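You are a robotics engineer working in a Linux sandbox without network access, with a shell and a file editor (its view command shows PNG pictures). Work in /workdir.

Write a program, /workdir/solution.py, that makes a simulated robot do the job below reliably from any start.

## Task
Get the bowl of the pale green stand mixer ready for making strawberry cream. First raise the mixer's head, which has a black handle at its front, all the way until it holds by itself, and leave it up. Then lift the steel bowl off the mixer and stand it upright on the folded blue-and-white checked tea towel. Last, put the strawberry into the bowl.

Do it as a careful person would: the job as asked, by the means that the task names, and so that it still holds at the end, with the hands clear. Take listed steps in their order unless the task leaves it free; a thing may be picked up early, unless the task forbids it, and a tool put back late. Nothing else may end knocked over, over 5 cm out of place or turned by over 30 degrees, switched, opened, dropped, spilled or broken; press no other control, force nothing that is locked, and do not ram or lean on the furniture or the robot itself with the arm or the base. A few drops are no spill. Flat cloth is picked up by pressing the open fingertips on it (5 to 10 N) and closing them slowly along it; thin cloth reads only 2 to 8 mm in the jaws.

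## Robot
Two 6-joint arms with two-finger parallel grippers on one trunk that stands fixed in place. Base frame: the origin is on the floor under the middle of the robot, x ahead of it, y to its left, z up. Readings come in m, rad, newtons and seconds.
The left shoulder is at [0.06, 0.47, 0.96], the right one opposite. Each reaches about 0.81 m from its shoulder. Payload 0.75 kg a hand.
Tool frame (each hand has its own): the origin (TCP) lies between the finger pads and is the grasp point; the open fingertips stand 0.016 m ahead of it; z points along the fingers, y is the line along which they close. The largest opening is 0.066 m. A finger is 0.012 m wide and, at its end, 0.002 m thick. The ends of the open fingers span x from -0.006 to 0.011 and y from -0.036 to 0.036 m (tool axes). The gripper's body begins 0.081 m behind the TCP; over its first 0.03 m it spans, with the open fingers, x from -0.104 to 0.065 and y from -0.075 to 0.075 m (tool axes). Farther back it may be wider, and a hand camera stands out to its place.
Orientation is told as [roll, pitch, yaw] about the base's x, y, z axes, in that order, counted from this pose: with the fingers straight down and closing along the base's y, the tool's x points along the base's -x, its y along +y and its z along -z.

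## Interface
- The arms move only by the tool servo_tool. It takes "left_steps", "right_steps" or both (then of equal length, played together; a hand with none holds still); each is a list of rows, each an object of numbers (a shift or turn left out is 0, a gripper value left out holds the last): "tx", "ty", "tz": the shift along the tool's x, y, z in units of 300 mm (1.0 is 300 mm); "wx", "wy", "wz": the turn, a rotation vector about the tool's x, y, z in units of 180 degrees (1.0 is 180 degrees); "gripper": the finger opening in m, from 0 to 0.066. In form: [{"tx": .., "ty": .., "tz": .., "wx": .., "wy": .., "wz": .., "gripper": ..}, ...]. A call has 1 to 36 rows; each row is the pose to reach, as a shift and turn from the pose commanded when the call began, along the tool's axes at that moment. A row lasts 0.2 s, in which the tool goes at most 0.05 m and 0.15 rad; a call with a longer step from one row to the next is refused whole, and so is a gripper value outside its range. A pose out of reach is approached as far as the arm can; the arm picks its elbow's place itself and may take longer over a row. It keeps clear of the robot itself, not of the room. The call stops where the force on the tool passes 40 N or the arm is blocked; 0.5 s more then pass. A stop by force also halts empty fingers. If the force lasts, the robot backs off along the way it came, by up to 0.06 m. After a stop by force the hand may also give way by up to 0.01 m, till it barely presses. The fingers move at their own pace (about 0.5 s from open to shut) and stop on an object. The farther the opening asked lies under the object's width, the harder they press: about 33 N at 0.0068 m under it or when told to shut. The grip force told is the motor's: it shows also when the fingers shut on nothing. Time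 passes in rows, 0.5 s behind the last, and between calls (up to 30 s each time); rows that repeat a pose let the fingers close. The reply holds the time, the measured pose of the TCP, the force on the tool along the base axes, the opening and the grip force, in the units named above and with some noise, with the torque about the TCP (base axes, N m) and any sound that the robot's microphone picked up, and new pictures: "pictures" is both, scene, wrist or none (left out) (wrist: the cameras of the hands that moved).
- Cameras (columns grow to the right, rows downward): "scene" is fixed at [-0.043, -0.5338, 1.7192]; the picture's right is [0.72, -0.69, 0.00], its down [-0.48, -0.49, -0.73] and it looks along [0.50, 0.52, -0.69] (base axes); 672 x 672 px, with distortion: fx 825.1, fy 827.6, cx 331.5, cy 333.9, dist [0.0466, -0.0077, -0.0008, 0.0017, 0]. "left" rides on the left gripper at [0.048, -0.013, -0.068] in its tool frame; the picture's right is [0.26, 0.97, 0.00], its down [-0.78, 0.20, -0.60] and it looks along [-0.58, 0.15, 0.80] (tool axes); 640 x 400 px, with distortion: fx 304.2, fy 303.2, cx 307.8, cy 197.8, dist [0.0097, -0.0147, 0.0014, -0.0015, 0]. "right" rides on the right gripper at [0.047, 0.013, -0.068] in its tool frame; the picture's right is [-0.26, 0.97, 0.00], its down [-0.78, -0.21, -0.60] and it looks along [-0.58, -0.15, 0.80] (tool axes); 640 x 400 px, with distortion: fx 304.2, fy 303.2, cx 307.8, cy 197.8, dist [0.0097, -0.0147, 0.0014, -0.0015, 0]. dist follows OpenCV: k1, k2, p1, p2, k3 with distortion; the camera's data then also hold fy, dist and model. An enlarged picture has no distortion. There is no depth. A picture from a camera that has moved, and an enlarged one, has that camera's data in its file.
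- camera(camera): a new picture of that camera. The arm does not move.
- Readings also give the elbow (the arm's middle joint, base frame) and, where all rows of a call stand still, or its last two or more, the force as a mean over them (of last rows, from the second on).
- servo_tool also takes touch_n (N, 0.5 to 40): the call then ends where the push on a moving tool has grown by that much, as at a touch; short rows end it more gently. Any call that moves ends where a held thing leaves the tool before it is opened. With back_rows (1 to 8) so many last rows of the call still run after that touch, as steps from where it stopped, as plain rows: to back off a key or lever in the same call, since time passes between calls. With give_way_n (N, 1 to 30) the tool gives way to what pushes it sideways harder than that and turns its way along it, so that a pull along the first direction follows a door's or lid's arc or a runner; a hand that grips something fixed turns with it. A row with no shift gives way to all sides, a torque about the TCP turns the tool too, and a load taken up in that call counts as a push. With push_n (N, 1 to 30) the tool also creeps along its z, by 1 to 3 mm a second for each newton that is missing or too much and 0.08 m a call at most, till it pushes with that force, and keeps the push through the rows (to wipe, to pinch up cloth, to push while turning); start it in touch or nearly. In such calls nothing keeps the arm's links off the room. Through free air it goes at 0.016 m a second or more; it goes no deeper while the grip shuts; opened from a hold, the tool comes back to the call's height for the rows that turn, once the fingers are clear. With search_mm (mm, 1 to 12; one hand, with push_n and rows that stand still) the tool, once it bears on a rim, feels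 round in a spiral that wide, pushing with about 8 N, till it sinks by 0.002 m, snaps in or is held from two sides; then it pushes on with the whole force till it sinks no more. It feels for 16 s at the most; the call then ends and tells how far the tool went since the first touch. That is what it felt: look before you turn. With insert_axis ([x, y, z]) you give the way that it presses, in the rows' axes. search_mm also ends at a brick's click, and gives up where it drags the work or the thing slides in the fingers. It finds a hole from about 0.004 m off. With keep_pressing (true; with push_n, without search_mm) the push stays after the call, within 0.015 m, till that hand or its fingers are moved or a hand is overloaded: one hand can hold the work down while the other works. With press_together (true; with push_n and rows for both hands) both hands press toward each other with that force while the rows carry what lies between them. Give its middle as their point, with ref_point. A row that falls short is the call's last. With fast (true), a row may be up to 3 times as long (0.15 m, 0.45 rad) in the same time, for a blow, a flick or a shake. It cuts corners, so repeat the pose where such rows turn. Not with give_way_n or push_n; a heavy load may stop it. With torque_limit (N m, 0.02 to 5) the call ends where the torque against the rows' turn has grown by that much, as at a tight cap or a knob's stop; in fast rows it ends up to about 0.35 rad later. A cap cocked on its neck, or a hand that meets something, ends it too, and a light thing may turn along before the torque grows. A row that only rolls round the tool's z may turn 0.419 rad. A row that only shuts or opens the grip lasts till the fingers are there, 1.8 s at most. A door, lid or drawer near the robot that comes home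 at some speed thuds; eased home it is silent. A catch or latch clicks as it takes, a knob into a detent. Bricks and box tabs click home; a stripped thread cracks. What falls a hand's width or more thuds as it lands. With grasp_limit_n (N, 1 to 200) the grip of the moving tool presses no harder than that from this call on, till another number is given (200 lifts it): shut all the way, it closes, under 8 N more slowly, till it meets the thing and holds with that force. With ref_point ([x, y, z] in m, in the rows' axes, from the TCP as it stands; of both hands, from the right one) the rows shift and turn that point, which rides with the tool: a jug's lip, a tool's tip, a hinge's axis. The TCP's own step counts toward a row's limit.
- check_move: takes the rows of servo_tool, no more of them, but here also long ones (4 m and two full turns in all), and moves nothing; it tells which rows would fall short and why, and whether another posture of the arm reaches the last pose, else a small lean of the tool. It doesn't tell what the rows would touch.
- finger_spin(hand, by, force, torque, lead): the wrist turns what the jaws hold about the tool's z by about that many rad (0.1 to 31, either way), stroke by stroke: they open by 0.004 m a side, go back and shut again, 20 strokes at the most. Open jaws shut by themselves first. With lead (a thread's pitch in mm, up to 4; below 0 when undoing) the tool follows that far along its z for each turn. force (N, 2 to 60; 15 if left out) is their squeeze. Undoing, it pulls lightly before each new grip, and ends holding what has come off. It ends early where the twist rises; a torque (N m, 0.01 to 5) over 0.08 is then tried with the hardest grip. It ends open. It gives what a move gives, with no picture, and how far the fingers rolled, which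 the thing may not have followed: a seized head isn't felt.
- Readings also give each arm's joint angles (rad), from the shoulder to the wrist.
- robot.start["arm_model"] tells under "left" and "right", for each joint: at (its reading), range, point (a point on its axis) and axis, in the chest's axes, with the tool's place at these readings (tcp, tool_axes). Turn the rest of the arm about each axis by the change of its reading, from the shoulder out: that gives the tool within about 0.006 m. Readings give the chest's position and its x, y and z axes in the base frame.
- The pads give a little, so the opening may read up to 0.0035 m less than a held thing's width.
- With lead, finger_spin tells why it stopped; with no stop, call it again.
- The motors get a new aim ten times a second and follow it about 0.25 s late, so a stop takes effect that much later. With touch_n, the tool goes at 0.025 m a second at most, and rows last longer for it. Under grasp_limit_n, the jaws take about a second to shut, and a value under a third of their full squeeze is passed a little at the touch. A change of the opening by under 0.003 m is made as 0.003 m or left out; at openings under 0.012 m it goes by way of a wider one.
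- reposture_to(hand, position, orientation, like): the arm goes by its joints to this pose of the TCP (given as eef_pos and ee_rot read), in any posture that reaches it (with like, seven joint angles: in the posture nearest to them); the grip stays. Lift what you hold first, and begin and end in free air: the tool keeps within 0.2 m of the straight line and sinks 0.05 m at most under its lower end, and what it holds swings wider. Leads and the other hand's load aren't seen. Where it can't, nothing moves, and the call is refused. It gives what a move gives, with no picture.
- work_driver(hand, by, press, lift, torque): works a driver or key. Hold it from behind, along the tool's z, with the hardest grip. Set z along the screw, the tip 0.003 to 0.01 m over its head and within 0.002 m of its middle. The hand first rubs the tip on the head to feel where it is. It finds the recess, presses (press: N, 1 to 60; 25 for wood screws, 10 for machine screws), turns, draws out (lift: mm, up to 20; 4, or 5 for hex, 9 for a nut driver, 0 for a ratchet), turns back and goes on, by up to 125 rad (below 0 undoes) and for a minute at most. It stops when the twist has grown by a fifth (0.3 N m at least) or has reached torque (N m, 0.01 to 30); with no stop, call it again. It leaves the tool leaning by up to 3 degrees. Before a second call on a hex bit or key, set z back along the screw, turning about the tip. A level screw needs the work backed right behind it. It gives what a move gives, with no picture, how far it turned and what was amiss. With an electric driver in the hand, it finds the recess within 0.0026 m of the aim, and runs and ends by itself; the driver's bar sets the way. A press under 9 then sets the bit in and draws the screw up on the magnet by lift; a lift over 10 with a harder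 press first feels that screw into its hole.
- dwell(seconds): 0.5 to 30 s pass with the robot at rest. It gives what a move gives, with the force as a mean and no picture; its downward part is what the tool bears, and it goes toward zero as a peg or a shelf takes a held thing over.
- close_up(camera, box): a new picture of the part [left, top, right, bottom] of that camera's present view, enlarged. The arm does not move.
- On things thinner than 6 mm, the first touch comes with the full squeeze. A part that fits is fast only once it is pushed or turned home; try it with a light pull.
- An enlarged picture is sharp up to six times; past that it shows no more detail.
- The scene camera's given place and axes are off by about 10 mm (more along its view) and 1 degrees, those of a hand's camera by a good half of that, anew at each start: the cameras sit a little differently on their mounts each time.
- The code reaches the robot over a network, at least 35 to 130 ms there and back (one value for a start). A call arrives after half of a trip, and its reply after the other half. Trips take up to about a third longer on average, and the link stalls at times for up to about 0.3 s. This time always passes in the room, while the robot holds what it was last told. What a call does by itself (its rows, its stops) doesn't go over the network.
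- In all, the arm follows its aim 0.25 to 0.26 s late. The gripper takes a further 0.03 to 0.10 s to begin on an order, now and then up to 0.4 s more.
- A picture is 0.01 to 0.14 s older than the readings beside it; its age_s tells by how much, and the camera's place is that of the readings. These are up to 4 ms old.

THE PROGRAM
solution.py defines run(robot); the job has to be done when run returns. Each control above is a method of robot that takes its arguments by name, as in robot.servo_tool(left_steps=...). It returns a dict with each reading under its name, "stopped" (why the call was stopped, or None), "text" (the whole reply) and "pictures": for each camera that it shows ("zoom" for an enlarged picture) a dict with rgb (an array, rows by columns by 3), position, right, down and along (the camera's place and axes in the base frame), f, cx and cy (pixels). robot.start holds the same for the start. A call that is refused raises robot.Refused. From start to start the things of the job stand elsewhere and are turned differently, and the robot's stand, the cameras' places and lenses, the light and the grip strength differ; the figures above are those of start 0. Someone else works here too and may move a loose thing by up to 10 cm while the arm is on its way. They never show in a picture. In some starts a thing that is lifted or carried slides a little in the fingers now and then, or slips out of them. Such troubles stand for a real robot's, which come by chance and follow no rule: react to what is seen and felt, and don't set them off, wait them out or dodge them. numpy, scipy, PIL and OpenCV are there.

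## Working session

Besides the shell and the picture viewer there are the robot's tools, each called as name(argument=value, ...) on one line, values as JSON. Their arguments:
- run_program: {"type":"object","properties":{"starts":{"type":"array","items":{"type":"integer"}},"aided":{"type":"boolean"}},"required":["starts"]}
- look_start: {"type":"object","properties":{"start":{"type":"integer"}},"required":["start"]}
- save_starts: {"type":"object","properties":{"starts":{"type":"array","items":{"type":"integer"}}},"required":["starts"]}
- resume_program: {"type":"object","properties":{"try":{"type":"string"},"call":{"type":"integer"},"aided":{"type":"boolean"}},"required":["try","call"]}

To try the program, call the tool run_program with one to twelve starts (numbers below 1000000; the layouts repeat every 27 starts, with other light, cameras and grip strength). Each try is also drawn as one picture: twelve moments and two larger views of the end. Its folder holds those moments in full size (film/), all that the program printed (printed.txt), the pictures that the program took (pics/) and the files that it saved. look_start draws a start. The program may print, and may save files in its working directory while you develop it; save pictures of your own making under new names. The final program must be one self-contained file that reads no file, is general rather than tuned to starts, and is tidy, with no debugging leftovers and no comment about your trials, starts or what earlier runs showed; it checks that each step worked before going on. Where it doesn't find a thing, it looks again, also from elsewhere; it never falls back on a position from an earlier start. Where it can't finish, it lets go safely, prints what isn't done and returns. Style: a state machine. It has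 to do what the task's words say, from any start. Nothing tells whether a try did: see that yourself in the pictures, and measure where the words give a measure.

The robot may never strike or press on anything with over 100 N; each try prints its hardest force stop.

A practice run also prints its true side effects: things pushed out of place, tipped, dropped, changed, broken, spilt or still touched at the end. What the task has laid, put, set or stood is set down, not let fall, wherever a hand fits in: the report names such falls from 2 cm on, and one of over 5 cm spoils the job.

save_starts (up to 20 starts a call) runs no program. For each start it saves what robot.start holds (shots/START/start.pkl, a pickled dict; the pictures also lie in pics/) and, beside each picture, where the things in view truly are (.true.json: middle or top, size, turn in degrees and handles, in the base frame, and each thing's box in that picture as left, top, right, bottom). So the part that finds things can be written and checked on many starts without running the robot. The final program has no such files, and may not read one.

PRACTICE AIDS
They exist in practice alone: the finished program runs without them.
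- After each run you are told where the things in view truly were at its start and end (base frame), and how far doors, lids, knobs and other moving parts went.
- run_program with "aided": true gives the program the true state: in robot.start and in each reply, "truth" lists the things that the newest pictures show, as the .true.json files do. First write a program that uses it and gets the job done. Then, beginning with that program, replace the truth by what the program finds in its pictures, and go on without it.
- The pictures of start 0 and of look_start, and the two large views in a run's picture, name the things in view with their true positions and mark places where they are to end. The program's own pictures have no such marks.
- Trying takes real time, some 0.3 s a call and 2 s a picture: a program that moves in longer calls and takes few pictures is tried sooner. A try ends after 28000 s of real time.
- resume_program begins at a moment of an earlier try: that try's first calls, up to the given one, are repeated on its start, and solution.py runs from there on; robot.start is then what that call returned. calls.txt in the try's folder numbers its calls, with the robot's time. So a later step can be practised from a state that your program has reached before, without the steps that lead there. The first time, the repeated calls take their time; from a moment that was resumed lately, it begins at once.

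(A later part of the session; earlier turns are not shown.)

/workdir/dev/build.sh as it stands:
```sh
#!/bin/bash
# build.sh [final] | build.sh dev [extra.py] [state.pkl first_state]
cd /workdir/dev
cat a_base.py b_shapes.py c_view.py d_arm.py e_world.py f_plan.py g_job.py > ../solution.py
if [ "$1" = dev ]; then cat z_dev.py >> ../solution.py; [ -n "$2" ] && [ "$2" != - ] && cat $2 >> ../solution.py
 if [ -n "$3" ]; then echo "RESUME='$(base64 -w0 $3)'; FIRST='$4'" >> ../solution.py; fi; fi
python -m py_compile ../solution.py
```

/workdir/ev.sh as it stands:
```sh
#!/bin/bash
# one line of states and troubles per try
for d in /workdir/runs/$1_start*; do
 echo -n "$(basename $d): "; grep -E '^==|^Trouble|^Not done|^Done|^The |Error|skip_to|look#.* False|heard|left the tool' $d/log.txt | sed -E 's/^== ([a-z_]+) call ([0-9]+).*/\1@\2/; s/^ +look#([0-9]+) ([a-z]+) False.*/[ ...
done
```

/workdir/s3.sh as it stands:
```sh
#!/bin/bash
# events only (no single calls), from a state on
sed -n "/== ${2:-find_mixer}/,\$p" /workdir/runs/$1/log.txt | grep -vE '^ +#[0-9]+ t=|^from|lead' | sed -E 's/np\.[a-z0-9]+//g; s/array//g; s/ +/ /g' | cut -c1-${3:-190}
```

```bash
cd /workdir/dev; sed -n 271,520p g_job.py
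```

```text
        free = arm.play(path[1:], 0.25, loaded=True, hold_tip=True)
        if not free:
            arm.load *= 0.4
        return free

    def renew_hold(self):
        """Takes the handle, which has slid deep into the jaws, with the fingertips again."""
        arm = self.hold.arm
        arm.unload()
        arm.open(0.018)
        self.slide(arm, [arm.tool, backed(arm.tool, 0.012)], 0.3, 0.006, hold_tip=True)
        if not arm.grasp(0.003, 0.018):
            raise Trouble("the fingers missed the handle")

    def raise_head(self):
        """Where the shoulder is too weak for the head, the wrist levers it up and the shoulder follows unloaded."""
        grip, arm = self.hold, self.hold.arm
        on_pads = arm.opening

        def ahead():
            """How far the handle lies ahead of the grasp point: the jaws widen toward the palm."""
            return np.interp(on_pads - arm.opening, [0.0008, 0.0027, 0.0046], [0.009, 0.002, -0.006])

        def handle_angle():
            return azimuth(backed(arm.tool, -ahead())[[0, 2], 3])

        zero = handle_angle() - self.world.angle
        step, stalls, levering, renewals = 2 * DEG, 0, bool(grip.side), 0 if grip.side else 2
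        for _ in range(80):
            before = self.world.angle
            if levering:
                self.push_handle(0, -LEVER)
                step = np.clip(HEAD_TRAVEL + DEG - before, 1.5 * DEG, 4.6 * DEG)
            free = self.push_handle(step, LEVER * levering)
            self.world.set_head(np.clip(handle_angle() - zero, 0, HEAD_TRAVEL))
            gain, left = self.world.angle - before, HEAD_TRAVEL - self.world.angle
            stalls = stalls + 1 if gain < (0.5 if levering else 0.2) * DEG else 0
            if left < 0.3 * DEG or stalls > 14 or (left < 2.5 * DEG and (stalls > 1 - levering or not free)):
                break
            if 1.5 * DEG < left < 9 * DEG and ahead() < 0.003 and renewals:
                self.renew_hold()
                renewals -= 1
            levering = bool(grip.side) or (left > HEAD_TRAVEL / 2 and (levering or stalls > 7))
            step = np.clip(1.2 * gain, 1.2 * DEG, 5 * DEG if left > 12 * DEG else 2 * DEG)
        self.let_go()
        return self.check_head

    # States: the bowl

    def check_bowl(self):
        world = self.world
        if world.towel is None or world.off_towel(world.bowl[:3, 3]) > TOWEL_SIDE / 2:
            known = [] if world.towel is None else [world.towel[:3, 3]]
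            world.towel = self.search(find_towel, known + list(ROUND_MIXER), MIXER)
            if world.towel is None:
                return self.give_up("bowl", "The towel was not found.")
        found = self.search(find_bowl_and_towel, [world.bowl[:3, 3], world.towel[:3, 3]], MIXER)
        if found is None:
            return self.give_up("bowl", "The bowl was not found standing upright.")
        bowl, world.towel = found
        world.set_bowl(bowl)
        allowed = BOWL_ON_TOWEL if "bowl" in self.done or self.tries["bowl"] > 3 else BOWL_CENTRED
        if world.off_towel(placed(bowl, -BOWL_HEIGHT * UP)) > allowed or bowl[2, 2] < np.cos(BOWL_TILT):
            return self.attempt("bowl", self.grasp_bowl)
        self.done.add("bowl")
        return self.finish if "berry" in self.done else self.check_berry

    def grasp_bowl(self):
        grip, start, self.goal = self.plan(self.planner.rim_grip)
        arm, way = grip.arm, grip.way_in(self.world.bowl)
        self.go(arm, start)
        if not self.look(arm.side, ("rim", "foot"))[1]:
            raise Trouble("the bowl's rim is not where it was")
        self.hold = grip
        self.slide(arm, way[:2])
        arm.open(grip.opening)
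        self.slide(arm, way[1:], pace=0.4)
        if not arm.grasp(0.0012, 0.014):
            raise Trouble("the fingers missed the bowl's rim")
        return self.carry_bowl

    def move_bowl(self, way, tolerance):
        """Carries the held bowl through some poses, in short parts so that the arm keeps up with its load."""
        for first in range(0, len(way) - 1, 3):
            tools = [self.hold.tool(bowl) for bowl in way[first:first + 4]]
            self.slide(self.hold.arm, tools, 0.4, tolerance if first + 4 >= len(way) else 0.015)

    def carry_bowl(self):
        grip, arm = self.hold, self.hold.arm
        way = self.planner.carrying(grip, self.goal, arm.joints)[1]
        if way is None:
            raise Trouble("the bowl has no free way")
        arm.take_up(placed(inv(grip.in_bowl), -UP * BOWL_HEIGHT / 2))
        self.move_bowl([grip.bowl(), way[0]], 0.007)
        if grip.bowl()[2, 3] < way[0][2, 3] - 0.018:
            raise Trouble("the bowl does not come up")
        self.move_bowl(way, 0.01)
        return self.aim_bowl

    def aim_bowl(self):
        """Sees how the bowl hangs and where the towel is by now, and brings the bowl upright over it."""
        grip, arm, world = self.hold, self.hold.arm, self.world
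        world.set_bowl(grip.bowl())
        view, _ = self.look("scene", MIXER)
        hanging = first_found(fit_bowl(view, world, world.bowl, [shift] * 3 + [swing] * 3, arm.tool[:3, 3])
                              for shift, swing in ((0.004, 0.1), (0.012, 0.2)))
        if hanging is not None:
            world.set_bowl(hanging)
            grip.in_bowl = inv(hanging) @ arm.tool
        towel = find_towel(view, world)
        if towel is not None:
            world.towel = towel
        goals = by_cost(self.planner.bowl_goals(grip, np.arange(-45, 46, 5)))
        way = first_found(self.planner.carrying(grip, goal, arm.joints)[1] for _, goal in goals)
        if way is not None:
            self.move_bowl([world.bowl] + way[1:], 0.005)
        return self.stand_bowl

    def stand_bowl(self):
        """Lowers the held bowl till it stands, and lets go of it."""
        grip, arm, world = self.hold, self.hold.arm, self.world
        bowl, tool = grip.bowl(), arm.tool
        height = bowl[2, 3] - BOWL_HEIGHT - world.level_under(bowl[:3, 3], 0.04)
        self.slide(arm, [tool, shifted(tool, -UP * height)], 0.25, 1.0)
        arm.put_down()
        self.slide(arm, [arm.tool, shifted(tool, -UP * (height + 0.004))], 0.25, 1.0, loaded=True)
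        world.set_bowl(grip.bowl())
        self.let_go()
        return self.check_head

    # States: the strawberry

    def check_berry(self):
        world, berry = self.world, None
        inside = placed(world.bowl, -UP * (BOWL_DEPTH - BERRY_HEIGHT / 2))
        known = [] if world.berry is None else [world.berry]
        if known and world.in_bowl(world.berry):
            arm = min(self.arms.values(), key=lambda arm: norm(arm.tool[:3, 3] - inside))
            berry = first_found(find_berry(view, world) for view, _ in self.inspect(arm, inside, 0.3, tries=2))
        world.berry = berry if berry is not None else self.search(find_berry, known + [inside] + list(ROUND_MIXER))
        if world.berry is None:
            return self.give_up("berry", "The strawberry was not found.")
        if not world.in_bowl(world.berry):
            return self.attempt("berry", self.grasp_berry)
        self.done.add("berry")
        self.park()
        return self.check_head

    def follow_berry(self, arm):
        """Takes the strawberry's place from a hand's camera; its size there also tells how high the hand is."""
        view, camera = self.view(arm.side)
        known = self.world.berry
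        spots = [view.eye + ray * distance for ray, distance in berry_sightings(view)]
        spot = min(spots, key=lambda spot: norm(spot - known), default=None)
        if spot is None or norm(spot - known) > 0.05:
            raise Trouble("the strawberry is not where it was")
        sighted = placed(inv(view.camera), spot)
        self.estimate.loosen(arm.side, 0.2)
        self.estimate.correct(lambda estimate: placed(camera(estimate), sighted)[2] - known[2], 0.002)
        self.world.berry = placed(camera(self.estimate), sighted) * FLAT + known[2] * UP

    def grasp_berry(self):
        grip, start = self.plan(self.planner.berry_grip)
        arm, world = grip.arm, self.world
        self.go(arm, start)
        self.look(arm.side)
        self.follow_berry(arm)
        if self.planner.hand_room(grip.tool(world.berry), berry=False, table=False) < 0:
            raise Trouble("the strawberry lies too near something else for this grip")
        self.hold = grip
        self.slide(arm, [arm.tool, backed(grip.tool(world.berry), 0.045)])
        self.follow_berry(arm)
        self.slide(arm, [arm.tool, backed(grip.tool(world.berry), 0.035), grip.tool(world.berry)], 0.3)
        if not arm.grasp(0.018, 0.045, BERRY_FORCE):
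            raise Trouble("the fingers missed the strawberry")
        return self.carry_berry

    def carry_berry(self):
        grip, arm, world = self.hold, self.hold.arm, self.world
        self.slide(arm, grip.way_out(world), 0.4, 0.02)
        world.berry = None
        self.go(arm, grip.above, margin=0.03, pace=0.6)
        if world.in_bowl(grip.goal[:3, 3]) and not self.look(arm.side)[1]:
            bowl = find_bowl(self.look("scene", MIXER)[0], world)
            if bowl is not None:
                grip.goal = shifted(grip.goal, (bowl - world.bowl)[:3, 3] * FLAT)
                world.set_bowl(bowl)
        top, higher, goal = way_up(grip.goal)[::-1]
        arm.straight = STRAIGHT_ELBOW_SINKING
        self.slide(arm, [arm.tool, top, higher], tolerance=0.008)
        self.slide(arm, [higher, goal], 0.35, 0.005)
        return self.release_berry

    def release_berry(self):
        self.world.berry = self.hold.arm.tool[:3, 3]
        self.let_go()
        return self.check_berry

    # States: trouble and the end

    def recover(self):
        """Puts down what is held and frees the hand."""
        grip, world = self.hold, self.world
        if grip is None:
            return self.check_head
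        arm, tool = grip.arm, grip.arm.tool
        holding, arm.least_opening = arm.holding, 0.0
        if isinstance(grip, RimGrip) and arm.burden is not None:
            if holding:
                return self.stand_bowl
            world.set_bowl(grip.bowl())
        if isinstance(grip, BerryGrip) and holding:
            inside = world.in_bowl(tool[:3, 3])
            floor = world.bowl[2, 3] - BOWL_DEPTH if inside else world.level_under(tool[:3, 3], 0.04)
            self.slide(arm, [tool, shifted(tool, UP * (floor + BERRY_HEIGHT - tool[2, 3]))], 0.3, 0.01)
            return self.release_berry
        self.let_go()
        return self.check_head

    def finish(self):
        with contextlib.suppress(Trouble):
            self.park()
        return self.report

    def report(self):
        undone = [words for step, words in STEPS.items() if step not in self.done]
        print("Not done: " + "; ".join(undone) + "." if undone else "Done.")

    def perform(self, state):
        return state()

    def run(self):
        state, troubles = self.find_mixer, 0
        while state:
            try:
                state = self.perform(state)
            except Trouble as trouble:
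                print(f"Trouble: {trouble}.")
                troubles += 1
                if not self.tries["head"] or troubles > MOST_TROUBLES + 2:
                    state = self.report
                else:
                    state = self.recover if troubles < MOST_TROUBLES or self.hold else self.finish


def run(robot):
    Job(robot).run()
```

```bash
cd /workdir/dev; ./build.sh dev; wc -l ../solution.py; cat x13.py; cat ../s4.sh; ls x*.py; head -30 x12.py
```

```text
2025 ../solution.py
# rehearsal: the bowl is let go where its middle passes DROP_Y
DROP_Y = -0.135
_mb = DevJob.move_bowl
def mb(s, way, tolerance):
    if getattr(s, 'dropped', False) or way[-1][1, 3] > DROP_Y: return _mb(s, way, tolerance)
    s.dropped = True
    fine = along(way, 0.005); k = next(i for i, b in enumerate(fine) if b[1, 3] < DROP_Y)
    _mb(s, [b for b in way if b[1, 3] > DROP_Y] + [fine[k]], 0.01)
    s.hold.arm.open(0.036); s.robot.dwell(seconds=1); s.picture('scene'); print('* dropped', s.true())
    raise Trouble('rehearsed slip')
DevJob.move_bowl = mb
#!/bin/bash
# compact events
/workdir/s3.sh $1 ${2:-find_mixer} 400 | sed -E 's/head [0-9.-]+ bowl/bowl/; s/ towel \[ ?86 -220 -224\]//; s/ mixer err.*//; s/strawberry \[/berry [/; s/ cpu [0-9]+//' | cut -c1-${3:-150}
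x0.py
x1.py
x10.py
x11.py
x12.py
x13.py
x2.py
x3.py
x4.py
x5.py
x6.py
x7.py
x8.py
x9.py
def probe(s):
    arm = s.hold.arm; q0 = arm.reading.copy()
    for k in range(9):
        aim = arm.aim.copy(); aim[1] -= 0.015; aim[2] -= 0.008*(k < 3); aim[4] += 0.0
        ok = arm.follow(joint_steps(arm.aim, aim, 0.005) + [aim]*2, 0.3)
        r = s.robot.last
        print('* lead', ((arm.aim - arm.reading)*1e3).round(), 'dq', ((arm.reading - q0)*1e3).round(), 'tau', torques(arm, r).round(1), 'F', norm(arm.force).round(), ok)
        if not ok: break
    s.picture('scene'); print('*', s.true())
DevJob.probe = probe
```

run_program(starts=[54,55,56,60,61,64,66,67,57,58,59,62], aided=true)

```text
start 54: the program ran to its end; ended at 373 s after 142 calls; force stops 2, the hardest at 40 N; side effects: mixer bowl tipped; picture: runs/042_start54/film.png
truly, at the start (base frame, m): stand mixer head middle [0.672, -0.02, 1.036], turned to -0.0 degrees (shut 0.0, open 50.0); mixer bowl middle [0.628, -0.091, 0.866], turned -45.0 degrees; folded tea towel middle [0.544, 0.163, 0.758], turned -45.0 degrees; hulled strawberry middle [0.311, -0.115, 0.768], turned -101.0 degrees
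truly, at the end (base frame, m): stand mixer head middle [0.732, 0.04, 1.112], turned to 49.8 degrees (shut 0.0, open 50.0); mixer bowl middle [0.507, 0.149, 0.859], turned 5.0 degrees; folded tea towel middle [0.545, 0.163, 0.758], turned -45.0 degrees; hulled strawberry middle [0.311, -0.115, 0.768], turned -101.0 degrees
truly, parts that move: stand mixer head turns from 0 (shut) to 50 (open) degrees: -0 at the start, -0 to 50 on the way, 49.8 at the end; stand mixer beater turns from 0 (shut) to 180 (open) degrees: 0 at the start, 0 to 0.1 on the way, 0.1 at the end; stand mixer speed dial turns from 0 (shut) to 120 (open) degrees: 0 at the start, 0 to 0 on the way, 0 at the end

start 55: the program ran to its end; ended at 321 s after 122 calls; force stops 5, the hardest at 40 N; side effects: none; picture: runs/042_start55/film.png
truly, at the start (base frame, m): stand mixer head middle [0.64, 0.261, 1.036], turned to -0.0 degrees (shut 0.0, open 50.0); mixer bowl middle [0.658, 0.18, 0.866], turned 0.0 degrees; folded tea towel middle [0.42, 0.3, 0.758], turned 0.0 degrees; hulled strawberry middle [0.474, -0.026, 0.768], turned -145.0 degrees
truly, at the end (base frame, m): stand mixer head middle [0.64, 0.346, 1.112], turned to 49.8 degrees (shut 0.0, open 50.0); mixer bowl middle [0.419, 0.282, 0.842], turned -96.0 degrees; folded tea towel middle [0.42, 0.3, 0.758], turned 0.0 degrees; hulled strawberry middle [0.446, 0.29, 0.791], turned -118.0 degrees; stand mixer speed dial middle [0.713, 0.396, 1.056], turned to 0.0 degrees (shut 0.0, open 120.0)
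truly, parts that move: stand mixer head turns from 0 (shut) to 50 (open) degrees: -0 at the start, -0 to 49.8 on the way, 49.8 at the end; stand mixer beater turns from 0 (shut) to 180 (open) degrees: 0 at the start, 0 to 0 on the way, 0 at the end; stand mixer speed dial turns from 0 (shut) to 120 (open) degrees: 0 at the start, 0 to 0 on the way, 0 at the end

start 56: the program ran to its end; ended at 333 s after 103 calls; force stops 0; side effects: none; picture: runs/042_start56/film.png
truly, at the start (base frame, m): stand mixer head middle [0.637, -0.127, 1.036], turned to -0.0 degrees (shut 0.0, open 50.0); mixer bowl middle [0.593, -0.197, 0.866], turned -45.0 degrees; folded tea towel middle [0.509, 0.057, 0.758], turned -45.0 degrees; hulled strawberry middle [0.381, -0.081, 0.768], turned 86.0 degrees
truly, at the end (base frame, m): stand mixer head middle [0.696, -0.067, 1.111], turned to 49.4 degrees (shut 0.0, open 50.0); mixer bowl middle [0.525, 0.05, 0.842], turned -21.0 degrees; folded tea towel middle [0.509, 0.057, 0.758], turned -45.0 degrees; hulled strawberry middle [0.529, 0.037, 0.791], turned 56.0 degrees; stand mixer beater middle [0.577, -0.187, 1.072], turned to 0.0 degrees (shut 0.0, open 180.0)
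truly, parts that move: stand mixer head turns from 0 (shut) to 50 (open) degrees: -0 at the start, -0 to 50 on the way, 49.4 at the end; stand mixer beater turns from 0 (shut) to 180 (open) degrees: 0 at the start, 0 to 0 on the way, 0 at the end

start 60: the program ran to its end; ended at 284 s after 97 calls; force stops 0; side effects: none; picture: runs/042_start60/film.png
truly, at the start (base frame, m): stand mixer head middle [0.672, -0.091, 1.036], turned to -0.0 degrees (shut 0.0, open 50.0); mixer bowl middle [0.628, -0.161, 0.866], turned -45.0 degrees; folded tea towel middle [0.544, 0.092, 0.758], turned -45.0 degrees; hulled strawberry middle [0.43, -0.04, 0.768], turned 79.0 degrees
truly, at the end (base frame, m): stand mixer head middle [0.732, -0.031, 1.112], turned to 49.9 degrees (shut 0.0, open 50.0); mixer bowl middle [0.57, 0.112, 0.842], turned -16.0 degrees; folded tea towel middle [0.545, 0.092, 0.758], turned -45.0 degrees; hulled strawberry middle [0.578, 0.106, 0.791], turned 74.0 degrees
truly, parts that move: stand mixer head turns from 0 (shut) to 50 (open) degrees: -0 at the start, -0 to 49.9 on the way, 49.9 at the end; stand mixer beater turns from 0 (shut) to 180 (open) degrees: 0 at the start, 0 to 0 on the way, 0 at the end

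start 61: the program ran to its end; ended at 285 s after 116 calls; force stops 13, the hardest at 40 N; side effects: none; picture: runs/042_start61/film.png
truly, at the start (base frame, m): stand mixer head middle [0.64, 0.261, 1.036], turned to -0.0 degrees (shut 0.0, open 50.0); mixer bowl middle [0.658, 0.18, 0.866], turned 0.0 degrees; folded tea towel middle [0.42, 0.3, 0.758], turned 0.0 degrees; hulled strawberry middle [0.407, -0.042, 0.768], turned -152.0 degrees
truly, at the end (base frame, m): stand mixer head middle [0.64, 0.346, 1.112], turned to 50.0 degrees (shut 0.0, open 50.0); mixer bowl middle [0.437, 0.329, 0.842], turned 89.0 degrees; folded tea towel middle [0.42, 0.3, 0.758], turned 0.0 degrees; hulled strawberry middle [0.457, 0.321, 0.791], turned -66.0 degrees; stand mixer speed dial middle [0.713, 0.396, 1.056], turned to 0.0 degrees (shut 0.0, open 120.0)
truly, parts that move: stand mixer head turns from 0 (shut) to 50 (open) degrees: -0 at the start, -0 to 50 on the way, 50 at the end; stand mixer beater turns from 0 (shut) to 180 (open) degrees: 0 at the start, 0 to 0.1 on the way, 0.1 at the end; stand mixer speed dial turns from 0 (shut) to 120 (open) degrees: 0 at the start, 0 to 0 on the way, 0 at the end

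start 64: the program ran to its end; ended at 303 s after 112 calls; force stops 0; side effects: none; picture: runs/042_start64/film.png
truly, at the start (base frame, m): stand mixer head middle [0.672, -0.091, 1.036], turned to -0.0 degrees (shut 0.0, open 50.0); mixer bowl middle [0.628, -0.161, 0.866], turned -45.0 degrees; folded tea towel middle [0.544, 0.092, 0.758], turned -45.0 degrees; hulled strawberry middle [0.402, -0.169, 0.768], turned 46.0 degrees
truly, at the end (base frame, m): stand mixer head middle [0.732, -0.031, 1.111], turned to 49.7 degrees (shut 0.0, open 50.0); mixer bowl middle [0.568, 0.084, 0.842], turned -25.0 degrees; folded tea towel middle [0.545, 0.092, 0.758], turned -45.0 degrees; hulled strawberry middle [0.537, 0.114, 0.787], turned 5.0 degrees
truly, parts that move: stand mixer head turns from 0 (shut) to 50 (open) degrees: -0 at the start, -0 to 49.7 on the way, 49.7 at the end; stand mixer beater turns from 0 (shut) to 180 (open) degrees: 0 at the start, 0 to 0 on the way, 0 at the end

start 66: the program ran to its end; ended at 349 s after 117 calls; force stops 0; side effects: none; picture: runs/042_start66/film.png
truly, at the start (base frame, m): stand mixer head middle [0.637, -0.127, 1.036], turned to -0.0 degrees (shut 0.0, open 50.0); mixer bowl middle [0.593, -0.197, 0.866], turned -45.0 degrees; folded tea towel middle [0.509, 0.057, 0.758], turned -45.0 degrees; hulled strawberry middle [0.303, -0.169, 0.768], turned -16.0 degrees
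truly, at the end (base frame, m): stand mixer head middle [0.697, -0.066, 1.112], turned to 49.8 degrees (shut 0.0, open 50.0); mixer bowl middle [0.524, 0.057, 0.842], turned -3.0 degrees; folded tea towel middle [0.509, 0.056, 0.758], turned -45.0 degrees; hulled strawberry middle [0.518, 0.04, 0.791], turned 37.0 degrees; stand mixer beater middle [0.577, -0.187, 1.074], turned to 0.0 degrees (shut 0.0, open 180.0)
truly, parts that move: stand mixer head turns from 0 (shut) to 50 (open) degrees: -0 at the start, -0 to 49.8 on the way, 49.8 at the end; stand mixer beater turns from 0 (shut) to 180 (open) degrees: 0 at the start, 0 to 0 on the way, 0 at the end

start 67: the program ran to its end; ended at 309 s after 103 calls; force stops 0; side effects: none; picture: runs/042_start67/film.png
truly, at the start (base frame, m): stand mixer head middle [0.637, -0.127, 1.036], turned to -0.0 degrees (shut 0.0, open 50.0); mixer bowl middle [0.593, -0.197, 0.866], turned -45.0 degrees; folded tea towel middle [0.509, 0.057, 0.758], turned -45.0 degrees; hulled strawberry middle [0.37, -0.129, 0.768], turned 38.0 degrees
truly, at the end (base frame, m): stand mixer head middle [0.696, -0.068, 1.111], turned to 49.1 degrees (shut 0.0, open 50.0); mixer bowl middle [0.529, 0.056, 0.842], turned -15.0 degrees; folded tea towel middle [0.509, 0.057, 0.758], turned -45.0 degrees; hulled strawberry middle [0.532, 0.061, 0.791], turned 85.0 degrees; stand mixer beater middle [0.576, -0.188, 1.071], turned to 0.0 degrees (shut 0.0, open 180.0)
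truly, parts that move: stand mixer head turns from 0 (shut) to 50 (open) degrees: -0 at the start, -0 to 49.1 on the way, 49.1 at the end; stand mixer beater turns from 0 (shut) to 180 (open) degrees: 0 at the start, 0 to 0 on the way, 0 at the end

start 57: the program ran to its end; ended at 232 s after 87 calls; force stops 0; side effects: none; picture: runs/042_start57/film.png
truly, at the start (base frame, m): stand mixer head middle [0.637, -0.056, 1.036], turned to -0.0 degrees (shut 0.0, open 50.0); mixer bowl middle [0.593, -0.126, 0.866], turned -45.0 degrees; folded tea towel middle [0.509, 0.127, 0.758], turned -45.0 degrees; hulled strawberry middle [0.39, -0.134, 0.768], turned 94.0 degrees
truly, at the end (base frame, m): stand mixer head middle [0.697, 0.005, 1.112], turned to 50.0 degrees (shut 0.0, open 50.0); mixer bowl middle [0.524, 0.144, 0.842], turned -14.0 degrees; folded tea towel middle [0.509, 0.127, 0.758], turned -45.0 degrees; hulled strawberry middle [0.521, 0.176, 0.787], turned -112.0 degrees
truly, parts that move: stand mixer head turns from 0 (shut) to 50 (open) degrees: -0 at the start, -0 to 50 on the way, 50 at the end; stand mixer beater turns from 0 (shut) to 180 (open) degrees: 0 at the start, 0 to 0 on the way, 0 at the end

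start 58: the program ran to its end; ended at 225 s after 92 calls; force stops 0; side effects: none; picture: runs/042_start58/film.png
truly, at the start (base frame, m): stand mixer head middle [0.637, -0.056, 1.036], turned to -0.0 degrees (shut 0.0, open 50.0); mixer bowl middle [0.593, -0.126, 0.866], turned -45.0 degrees; folded tea towel middle [0.509, 0.127, 0.758], turned -45.0 degrees; hulled strawberry middle [0.444, -0.018, 0.768], turned -26.0 degrees
truly, at the end (base frame, m): stand mixer head middle [0.697, 0.004, 1.111], turned to 49.8 degrees (shut 0.0, open 50.0); mixer bowl middle [0.534, 0.118, 0.842], turned -25.0 degrees; folded tea towel middle [0.509, 0.127, 0.758], turned -45.0 degrees; hulled strawberry middle [0.544, 0.119, 0.791], turned -19.0 degrees
truly, parts that move: stand mixer head turns from 0 (shut) to 50 (open) degrees: -0 at the start, -0 to 49.8 on the way, 49.8 at the end; stand mixer beater turns from 0 (shut) to 180 (open) degrees: 0 at the start, 0 to 0 on the way, 0 at the end

start 59: the program ran to its end; ended at 254 s after 106 calls; force stops 0; side effects: none; picture: runs/042_start59/film.png
truly, at the start (base frame, m): stand mixer head middle [0.637, -0.056, 1.036], turned to -0.0 degrees (shut 0.0, open 50.0); mixer bowl middle [0.593, -0.126, 0.866], turned -45.0 degrees; folded tea towel middle [0.509, 0.127, 0.758], turned -45.0 degrees; hulled strawberry middle [0.423, -0.15, 0.768], turned -41.0 degrees
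truly, at the end (base frame, m): stand mixer head middle [0.696, 0.004, 1.111], turned to 49.4 degrees (shut 0.0, open 50.0); mixer bowl middle [0.528, 0.121, 0.842], turned -22.0 degrees; folded tea towel middle [0.509, 0.127, 0.758], turned -45.0 degrees; hulled strawberry middle [0.533, 0.126, 0.791], turned -53.0 degrees
truly, parts that move: stand mixer head turns from 0 (shut) to 50 (open) degrees: -0 at the start, -0 to 49.4 on the way, 49.4 at the end; stand mixer beater turns from 0 (shut) to 180 (open) degrees: 0 at the start, 0 to 0 on the way, 0 at the end

start 62: the program ran to its end; ended at 229 s after 97 calls; force stops 0; side effects: none; picture: runs/042_start62/film.png
truly, at the start (base frame, m): stand mixer head middle [0.637, -0.056, 1.036], turned to -0.0 degrees (shut 0.0, open 50.0); mixer bowl middle [0.593, -0.126, 0.866], turned -45.0 degrees; folded tea towel middle [0.509, 0.127, 0.758], turned -45.0 degrees; hulled strawberry middle [0.341, -0.126, 0.768], turned -10.0 degrees
truly, at the end (base frame, m): stand mixer head middle [0.696, 0.004, 1.111], turned to 49.4 degrees (shut 0.0, open 50.0); mixer bowl middle [0.515, 0.135, 0.842], turned -14.0 degrees; folded tea towel middle [0.509, 0.127, 0.758], turned -45.0 degrees; hulled strawberry middle [0.524, 0.132, 0.792], turned -108.0 degrees
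truly, parts that move: stand mixer head turns from 0 (shut) to 50 (open) degrees: -0 at the start, -0 to 50 on the way, 49.4 at the end; stand mixer beater turns from 0 (shut) to 180 (open) degrees: 0 at the start, 0 to 0 on the way, 0 at the end
```

```bash
cd /workdir; ./ev.sh 042 500; ./s4.sh 042_start54 check_bowl 190 | head -90
```

```text
042_start54: grasp_handle@0 grasp_bowl@49 carry_bowl@56 [no fit scene#78] grasp_bowl@81 [no fit left#87] Trouble: the bowl's rim is not where it was. recover@87 [no fit left#93] grasp_bowl@94 [no fit left#96] Trouble: the bowl's rim is not where it was. recover@96 [no fit left#102] grasp_bowl@103 [no fit left#105] Trouble: the bowl's rim is not where it was. recover@105 [no fit left#111] grasp_bowl@114 [no fit left#116] Trouble: the bowl's rim is not where it was. recover@116 [no fit left#122] grasp_bowl@123

042_start55: grasp_handle@0 grasp_bowl@42 carry_bowl@48 grasp_berry@67 Trouble: the left arm has no free way. recover@67 grasp_berry@70 [no fit left#73] Trouble: the strawberry is not where it was. recover@76 grasp_berry@82 [no fit right#87] carry_berry@92 grasp_berry@100 [no fit left#103] carry_berry@109 Done. 

042_start56: grasp_handle@0 grasp_bowl@34 carry_bowl@40 grasp_berry@61 carry_berry@83 Done. 

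042_start57: grasp_handle@0 grasp_bowl@34 carry_bowl@40 [no fit scene#57] grasp_berry@59 [no fit left#67] carry_berry@73 Done. 

042_start58: grasp_handle@0 grasp_bowl@35 carry_bowl@41 grasp_berry@67 carry_berry@79 Done. 

042_start59: grasp_handle@0 grasp_bowl@36 carry_bowl@42 grasp_berry@63 [no fit right#65] carry_berry@72 grasp_berry@80 carry_berry@92 [no fit left#95] Done. 

042_start60: grasp_handle@0 grasp_bowl@36 carry_bowl@42 [no fit scene#59] grasp_berry@61 carry_berry@78 Done. 

042_start61: grasp_handle@0 [no fit left#8] grasp_bowl@55 carry_bowl@63 [no fit scene#80] grasp_berry@82 [no fit left#84] Trouble: the strawberry is not where it was. recover@90 grasp_berry@96 [no fit left#98] carry_berry@103 Done. 

042_start62: grasp_handle@0 grasp_bowl@42 carry_bowl@48 [no fit scene#68] grasp_berry@70 [no fit left#78] carry_berry@83 Done. 

042_start64: grasp_handle@0 grasp_bowl@36 carry_bowl@42 grasp_berry@62 [no fit right#64] carry_berry@71 grasp_berry@79 [no fit left#88] carry_berry@94 Done. 

042_start66: grasp_handle@0 grasp_bowl@35 carry_bowl@41 [#50 'stopped in row 30: the held thing left the tool'] Trouble: the right hand lost its hold. recover@50 [no fit scene#55] grasp_bowl@56 carry_bowl@73 grasp_berry@90 [no fit left#92] carry_berry@98 [no fit left#102] Done. 

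042_start67: grasp_handle@0 grasp_bowl@36 carry_bowl@42 grasp_berry@63 [no fit left#75] carry_berry@83 Done. 

== check_bowl call 45 bowl [ 205 0 -116] tilt 0 yaw 0 foot 0.79 towel [ 85 -221 -224] berry [ 446 -189 -214]
 look#46 scene True head:111/118 handle:34/40 foot:14/22 shift [-0. -0.6 -2. ] [0.1 0. 0. ] |z| 0.5
* find_towel (([ 87, -223]), 0)
 look#47 scene True head:111/117 handle:34/40 foot:18/22 shift [ 0. -0. -0.9] [0.1 0. 0. ] |z| 0.3
* fit_bowl None
* fit_bowl None
* fit_bowl None
* fit_bowl None
* fit_bowl None
* fit_bowl None
 look#49 scene True head:126/142 handle:34/40 foot:24/34 shift [ 0. -0.2 -0.4] [ 0. 0. -0.] |z| 0.1
* fit_bowl mid [ 205 -1 -117] foot [ 205 -1 -192] tilt 0.5
* find_towel (([ 87, -223]), 0)
== grasp_bowl call 49 bowl [ 205 0 -116] tilt 0 yaw 0 foot 0.79 towel [ 85 -221 -224] berry [ 446 -189 -214]
* rim_grip right 300 50 -1 0 [ 118 -215 -66] 15
 look#51 right True rim:21/21 foot:10/14 shift [ 0.2 0.3 -0.2] [ 0. -0. -0.] |z| 0.2
== carry_bowl call 56 bowl [ 209 1 -115] tilt 1 yaw -3 foot 0.788 towel [ 85 -221 -224] berry [ 446 -189 -214]
* moved bowl [ 201 -4 -105] tilt 9 yaw 0 foot 0.778 towel [ 85 -221 -224] berry [ 446 -189 -214] nominal [206. 2. -18.] load [ 2. -17. -6. -0. -7. -40.]
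* moved bowl [ 111 -220 -110] tilt 6 yaw 19 foot 0.781 towel [ 85 -221 -224] berry [ 446 -189 -214] nominal [ 118. -216. -25.] load [ -4. -24. -10. 9. -6. -29.]
== aim_bowl call 63 bowl [ 111 -220 -110] tilt 6 yaw 19 foot 0.781 towel [ 85 -221 -224] berry [ 446 -189 -214]
 look#64 scene True head:125/142 handle:34/40 foot:17/24 shift [-0.3 -0.1 -0. ] [-0.1 0. -0. ] |z| 0.3
* fit_bowl mid [ 116 -222 -105] foot [ 114 -229 -180] tilt 5.4
* find_towel None
* moved bowl [ 114 -217 -139] tilt 1 yaw 29 foot 0.766 towel [ 85 -221 -224] berry [ 446 -189 -214] nominal [ 118. -215. -57.] load [ -5. -46. -8. 14. -15. -60.]
== stand_bowl call 68 bowl [ 114 -217 -139] tilt 1 yaw 29 foot 0.766 towel [ 85 -221 -224] berry [ 446 -189 -214]
* let go bowl [ 100 -228 -124] tilt 25 yaw 34 foot 0.729 towel [ 84 -220 -223] berry [ 446 -189 -214]
== check_head call 77 bowl [ 135 -249 -123] tilt 44 yaw 50 foot 0.698 towel [ 84 -220 -224] berry [ 446 -189 -214]
 look#78 scene False rim:20/64 foot:20/25 shift [-0.3 -0.1 -0.1] [-0. 0. -0.] |z| 0.2
* find_head 49.7
== check_bowl call 78 bowl [ 135 -249 -123] tilt 44 yaw 50 foot 0.698 towel [ 84 -220 -224] berry [ 446 -189 -214]
 look#79 scene True head:126/142 handle:34/40 foot:19/25 shift [ 0.2 -0.1 -0.1] [-0. -0. -0.] |z| 0.3
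* fit_bowl None
* fit_bowl None
* fit_bowl None
* fit_bowl None
* fit_bowl None
* fit_bowl None
 look#81 scene True head:125/142 handle:34/40 foot:25/40 shift [ 0. 0.1 -0.3] [-0. 0. -0.] |z| 0.2
* fit_bowl None
* fit_bowl None
* fit_bowl None
* fit_bowl None
* fit_bowl mid [ 150 -245 -143] foot [ 114 -246 -209] tilt 28.7
* find_towel None
== grasp_bowl call 81 bowl [ 135 -249 -123] tilt 44 yaw 50 foot 0.698 towel [ 84 -220 -224] berry [ 446 -189 -214]
* rim_grip left 210 0 1 0 [ 87 -223 -66] 28
 look#83 left True head:128/153 handle:30/40 foot:13/20 rim:7/11 shift [ -4.5 -1.4 -11.8] [-2.4 4.5 -0.1] |z| 1.5
 look#85 left True head:0/0 handle:0/0 foot:1/6 rim:54/90 shift [ 8. -1.7 2.4] [ 0.6 -2.3 -2.3] |z| 2.5
* rim_grip left 210 0 1 0 [ 87 -223 -66] 28
 look#87 left False rim:10/30 foot:0/1 shift [0. 0. 0.] [0. 0. 0.] |z| 1.1
Trouble: the bowl's rim is not where it was.
== recover call 87 bowl [ 135 -249 -123] tilt 44 yaw 50 foot 0.698 towel [ 84 -220 -224] berry [ 446 -189 -214]
== check_head call 87 bowl [ 135 -249 -123] tilt 44 yaw 50 foot 0.698 towel [ 84 -220 -224] berry [ 446 -189 -214]
 look#88 scene True rim:70/73 foot:28/44 shift [-0.4 0.5 -0.4] [-0. -0. 0.] |z| 0.2
* find_head 49.7
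== check_bowl call 88 bowl [ 135 -249 -123] tilt 44 yaw 50 foot 0.698 towel [ 84 -220 -224] berry [ 446 -189 -214]
 look#89 scene True head:123/142 handle:34/40 foot:27/44 shift [-0.3 -0.5 -0.1] [-0. 0. -0.] |z| 0.2
* find_towel None
 look#91 scene True head:123/142 handle:34/40 foot:27/44 shift [-0.2 -0.3 -0.1] [-0. 0. -0.] |z| 0.2
* find_towel None
 look#93 left False head:0/0 handle:0/0 foot:9/18 shift [0. 0. 0.] [0. 0. 0.] |z| 0.3
* find_towel (([ 87, -223]), 0)
 look#94 scene True head:122/142 handle:34/40 foot:28/44 shift [-0.2 -0.2 -0.1] [-0. 0. -0.] |z| 0.1
* fit_bowl None
* fit_bowl None
* fit_bowl None
* fit_bowl None
* fit_bowl mid [ 171 -247 -129] foot [ 143 -248 -198] tilt 22.0
* find_towel None
== grasp_bowl call 94 bowl [ 135 -249 -123] tilt 44 yaw 50 foot 0.698 towel [ 84 -220 -224] berry [ 446 -189 -214]
* rim_grip left 210 0 1 0 [ 87 -223 -66] 30
 look#96 left False rim:11/31 foot:0/1 shift [0. 0. 0.] [0. 0. 0.] |z| 1.4
Trouble: the bowl's rim is not where it was.
== recover call 96 bowl [ 135 -249 -123] tilt 44 yaw 50 foot 0.698 towel [ 84 -220 -224] berry [ 446 -189 -214]
== check_head call 96 bowl [ 135 -249 -123] tilt 44 yaw 50 foot 0.698 towel [ 84 -220 -224] berry [ 446 -189 -214]
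 look#97 scene True rim:57/76 foot:28/44 shift [-0.1 0.5 -0.2] [-0. -0. 0.] |z| 0.1
* find_head 49.6
== check_bowl call 97 bowl [ 135 -249 -123] tilt 44 yaw 50 foot 0.698 towel [ 84 -220 -224] berry [ 446 -189 -214]
 look#98 scene True head:124/142 handle:34/40 foot:29/44 shift [ 0.2 -0.1 -0.3] [-0. 0. -0.] |z| 0.2
* find_towel None
 look#100 scene True head:125/142 handle:33/40 foot:27/44 shift [ 0.1 -0.1 -0.2] [-0. 0. -0.] |z| 0.1
* find_towel None
 look#102 left False head:0/0 handle:0/0 foot:9/21 shift [0. 0. 0.] [0. 0. 0.] |z| 0.2
* find_towel (([ 87, -223]), 0)
 look#103 scene True head:124/142 handle:34/40 foot:27/44 shift [ 0.1 -0.1 -0.2] [-0. 0. -0.] |z| 0.1
* fit_bowl None
* fit_bowl None
* fit_bowl None
* fit_bowl None
* fit_bowl mid [ 165 -247 -135] foot [ 135 -249 -204] tilt 23.5
```

View /workdir/runs/042_start54/film.png

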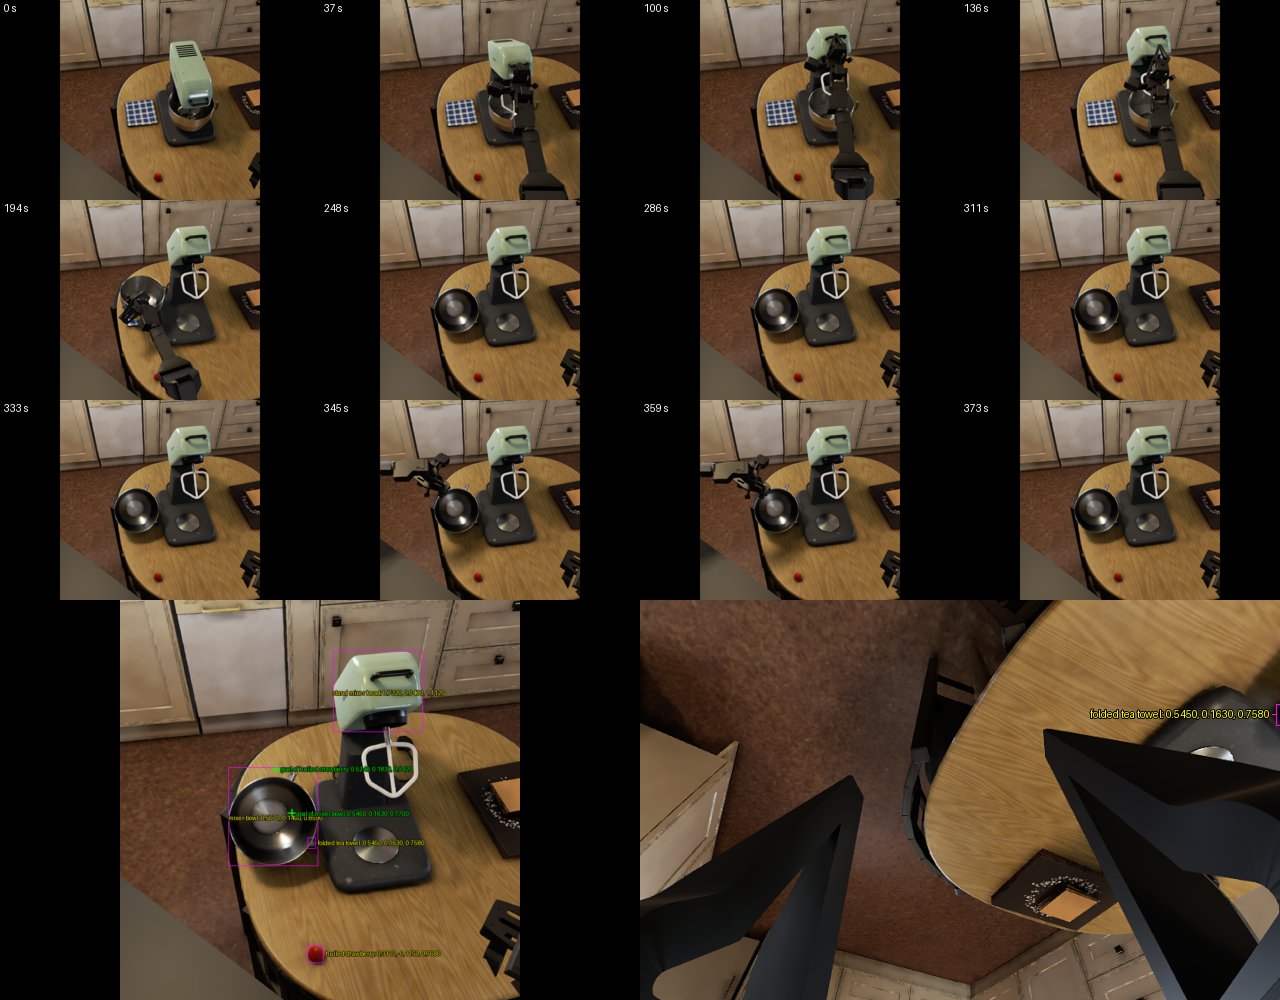

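```bash
cd /workdir; sed -n '/^== carry_bowl/,/^== check_head call 77/p' runs/042_start54/log.txt | cut -c1-230; sed -n 64,78p runs/042_start54/calls.txt | cut -c1-200
```

```text
== carry_bowl call 56 cpu 10 head 49.8 bowl [ 209    1 -115] tilt 1 yaw -3 foot 0.788 towel [  85 -221 -224] strawberry [ 446 -189 -214]
   #57 t=163 r rows=23 F=[3.4, 0.7, 0.9] w=0.0091 g=27.9 p [236 -89 -36] q [0.66 0.59 1.37 0.83 0.4  1.8 ]
* moved head 49.8 bowl [ 201   -4 -105] tilt 9 yaw 0 foot 0.778 towel [  85 -221 -224] strawberry [ 446 -189 -214] nominal [206.   2. -18.] load [  2. -17.  -6.  -0.  -7. -40.]
   #58 t=166 r rows=11 F=[2.1, 1.0, -12.8] w=0.0088 g=28.1 p [ 238 -174  -40] q [0.81 0.59 1.38 0.77 0.38 1.84]
   #59 t=170 r rows=20 F=[2.3, 2.8, 1.0] w=0.0088 g=27.7 p [ 238 -254  -37] q [0.93 0.62 1.31 0.7  0.39 1.93]
   #60 t=178 r rows=36 F=[1.7, 1.5, -12.6] w=0.008 g=28.1 p [ 217 -267  -39] q [0.95 0.72 1.14 0.58 0.46 2.06]
   #61 t=186 r rows=36 F=[-0.7, -2.3, -15.3] w=0.0077 g=28.3 p [ 195 -279  -29] q [0.96 0.8  0.94 0.49 0.56 2.16]
   #62 t=194 r rows=36 F=[4.4, 5.8, -18.2] w=0.0077 g=27.8 p [ 182 -287  -33] q [0.97 0.89 0.79 0.43 0.63 2.23]
   #63 t=201 r rows=30 F=[-12.5, -17.4, -4.1] w=0.0077 g=27.8 p [ 173 -294  -45] q [0.98 0.96 0.7  0.43 0.64 2.23]
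* moved head 49.8 bowl [ 111 -220 -110] tilt 6 yaw 19 foot 0.781 towel [  85 -221 -224] strawberry [ 446 -189 -214] nominal [ 118. -216.  -25.] load [ -4. -24. -10.   9.  -6. -29.]
== aim_bowl call 63 cpu 10 head 49.8 bowl [ 111 -220 -110] tilt 6 yaw 19 foot 0.781 towel [  85 -221 -224] strawberry [ 446 -189 -214]
  look#64 scene True head:125/142 handle:34/40 foot:17/24 shift [-0.3 -0.1 -0. ] [-0.1  0.  -0. ] |z| 0.3 mixer err [-1. 15. -3. 19.]
* fit_bowl mid [ 116 -222 -105] foot [ 114 -229 -180] tilt 5.4
* find_towel None
   #65 t=204 r rows=12 F=[22.4, 29.4, -13.7] w=0.0077 g=27.6 p [ 187 -281  -69] q [0.93 0.97 0.72 0.53 0.75 1.96]
   #66 t=206 r rows=2 F=[-9.1, -13.4, -2.0] w=0.0077 g=27.8 p [ 188 -285  -75] q [0.94 0.98 0.72 0.53 0.74 1.98]
   #67 t=207 r rows=3 F=[-24.0, -29.1, -5.8] w=0.0077 g=28.4 p [ 185 -281  -75] q [0.93 0.98 0.72 0.54 0.74 1.98]
   #68 t=208 r rows=3 F=[-16.0, -21.2, -4.8] w=0.0077 g=28.1 p [ 184 -283  -76] q [0.94 0.99 0.71 0.53 0.74 1.98]
* moved head 49.8 bowl [ 114 -217 -139] tilt 1 yaw 29 foot 0.766 towel [  85 -221 -224] strawberry [ 446 -189 -214] nominal [ 118. -215.  -57.] load [ -5. -46.  -8.  14. -15. -60.]
== stand_bowl call 68 cpu 11 head 49.8 bowl [ 114 -217 -139] tilt 1 yaw 29 foot 0.766 towel [  85 -221 -224] strawberry [ 446 -189 -214]
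   #69 t=210 r rows=9 F=[0.9, 5.3, 10.8] w=0.0042 g=28.5 p [ 187 -293 -107] q [0.95 1.03 0.72 0.56 0.71 1.95]
   #70 t=213 r rows=11 F=[-0.3, 4.0, 20.7] w=0.0049 g=28.3 p [ 190 -294 -113] q [0.95 1.03 0.75 0.56 0.7  1.95]
* let go head 49.8 bowl [ 100 -228 -124] tilt 25 yaw 34 foot 0.729 towel [  84 -220 -223] strawberry [ 446 -189 -214]
   #71 t=214 r rows=1 F=[-9.6, -11.7, 17.7] w=0.0066 g=28.5 p [ 192 -298 -118] q [0.96 1.03 0.75 0.56 0.7  1.96]
   #72 t=216 r rows=3 F=[6.2, 7.9, 3.1] w=0.0357 g=0.1 p [ 201 -298 -155] q [0.96 1.08 0.76 0.56 0.7  1.99]
   #73 t=224 r rows=36 F=[3.6, 4.0, 5.8] w=0.0357 g=0.3 p [ 227 -285 -178] q [0.95 1.04 0.86 0.52 0.75 2.03]
   #74 t=232 r rows=36 F=[11.6, 13.1, -4.2] w=0.036 g=0.9 p [ 237 -276 -172] q [0.93 0.97 1.   0.62 0.68 1.92]
   #75 t=239 r rows=34 F=[14.1, 19.1, -6.2] w=0.0357 g=0.1 p [ 265 -244 -119] q [0.88 0.77 1.21 0.64 0.71 1.87]
   #76 t=240 r rows=3 F=[-2.9, -0.5, -8.6] w=0.0357 g=0.0 p [ 256 -239  -80] q [0.87 0.72 1.19 0.65 0.72 1.83]
   #77 t=242 r rows=3 F=[-1.3, -0.4, 0.3] w=0.0655 g=0.1 p [ 256 -239  -81] q [0.87 0.72 1.19 0.65 0.72 1.83]
== check_head call 77 cpu 11 head 49.8 bowl [ 135 -249 -123] tilt 44 yaw 50 foot 0.698 towel [  84 -220 -224] strawberry [ 446 -189 -214]
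64 200.6 s camera
65 204.2 s servo_tool
66 205.7 s servo_tool
67 206.9 s servo_tool
68 208.1 s servo_tool
69 210.4 s servo_tool
70 213.2 s servo_tool
71 214.0 s servo_tool
72 215.8 s servo_tool
73 223.6 s servo_tool
74 231.5 s servo_tool
75 238.8 s servo_tool
76 240.0 s servo_tool
77 241.8 s servo_tool
78 241.9 s camera
```

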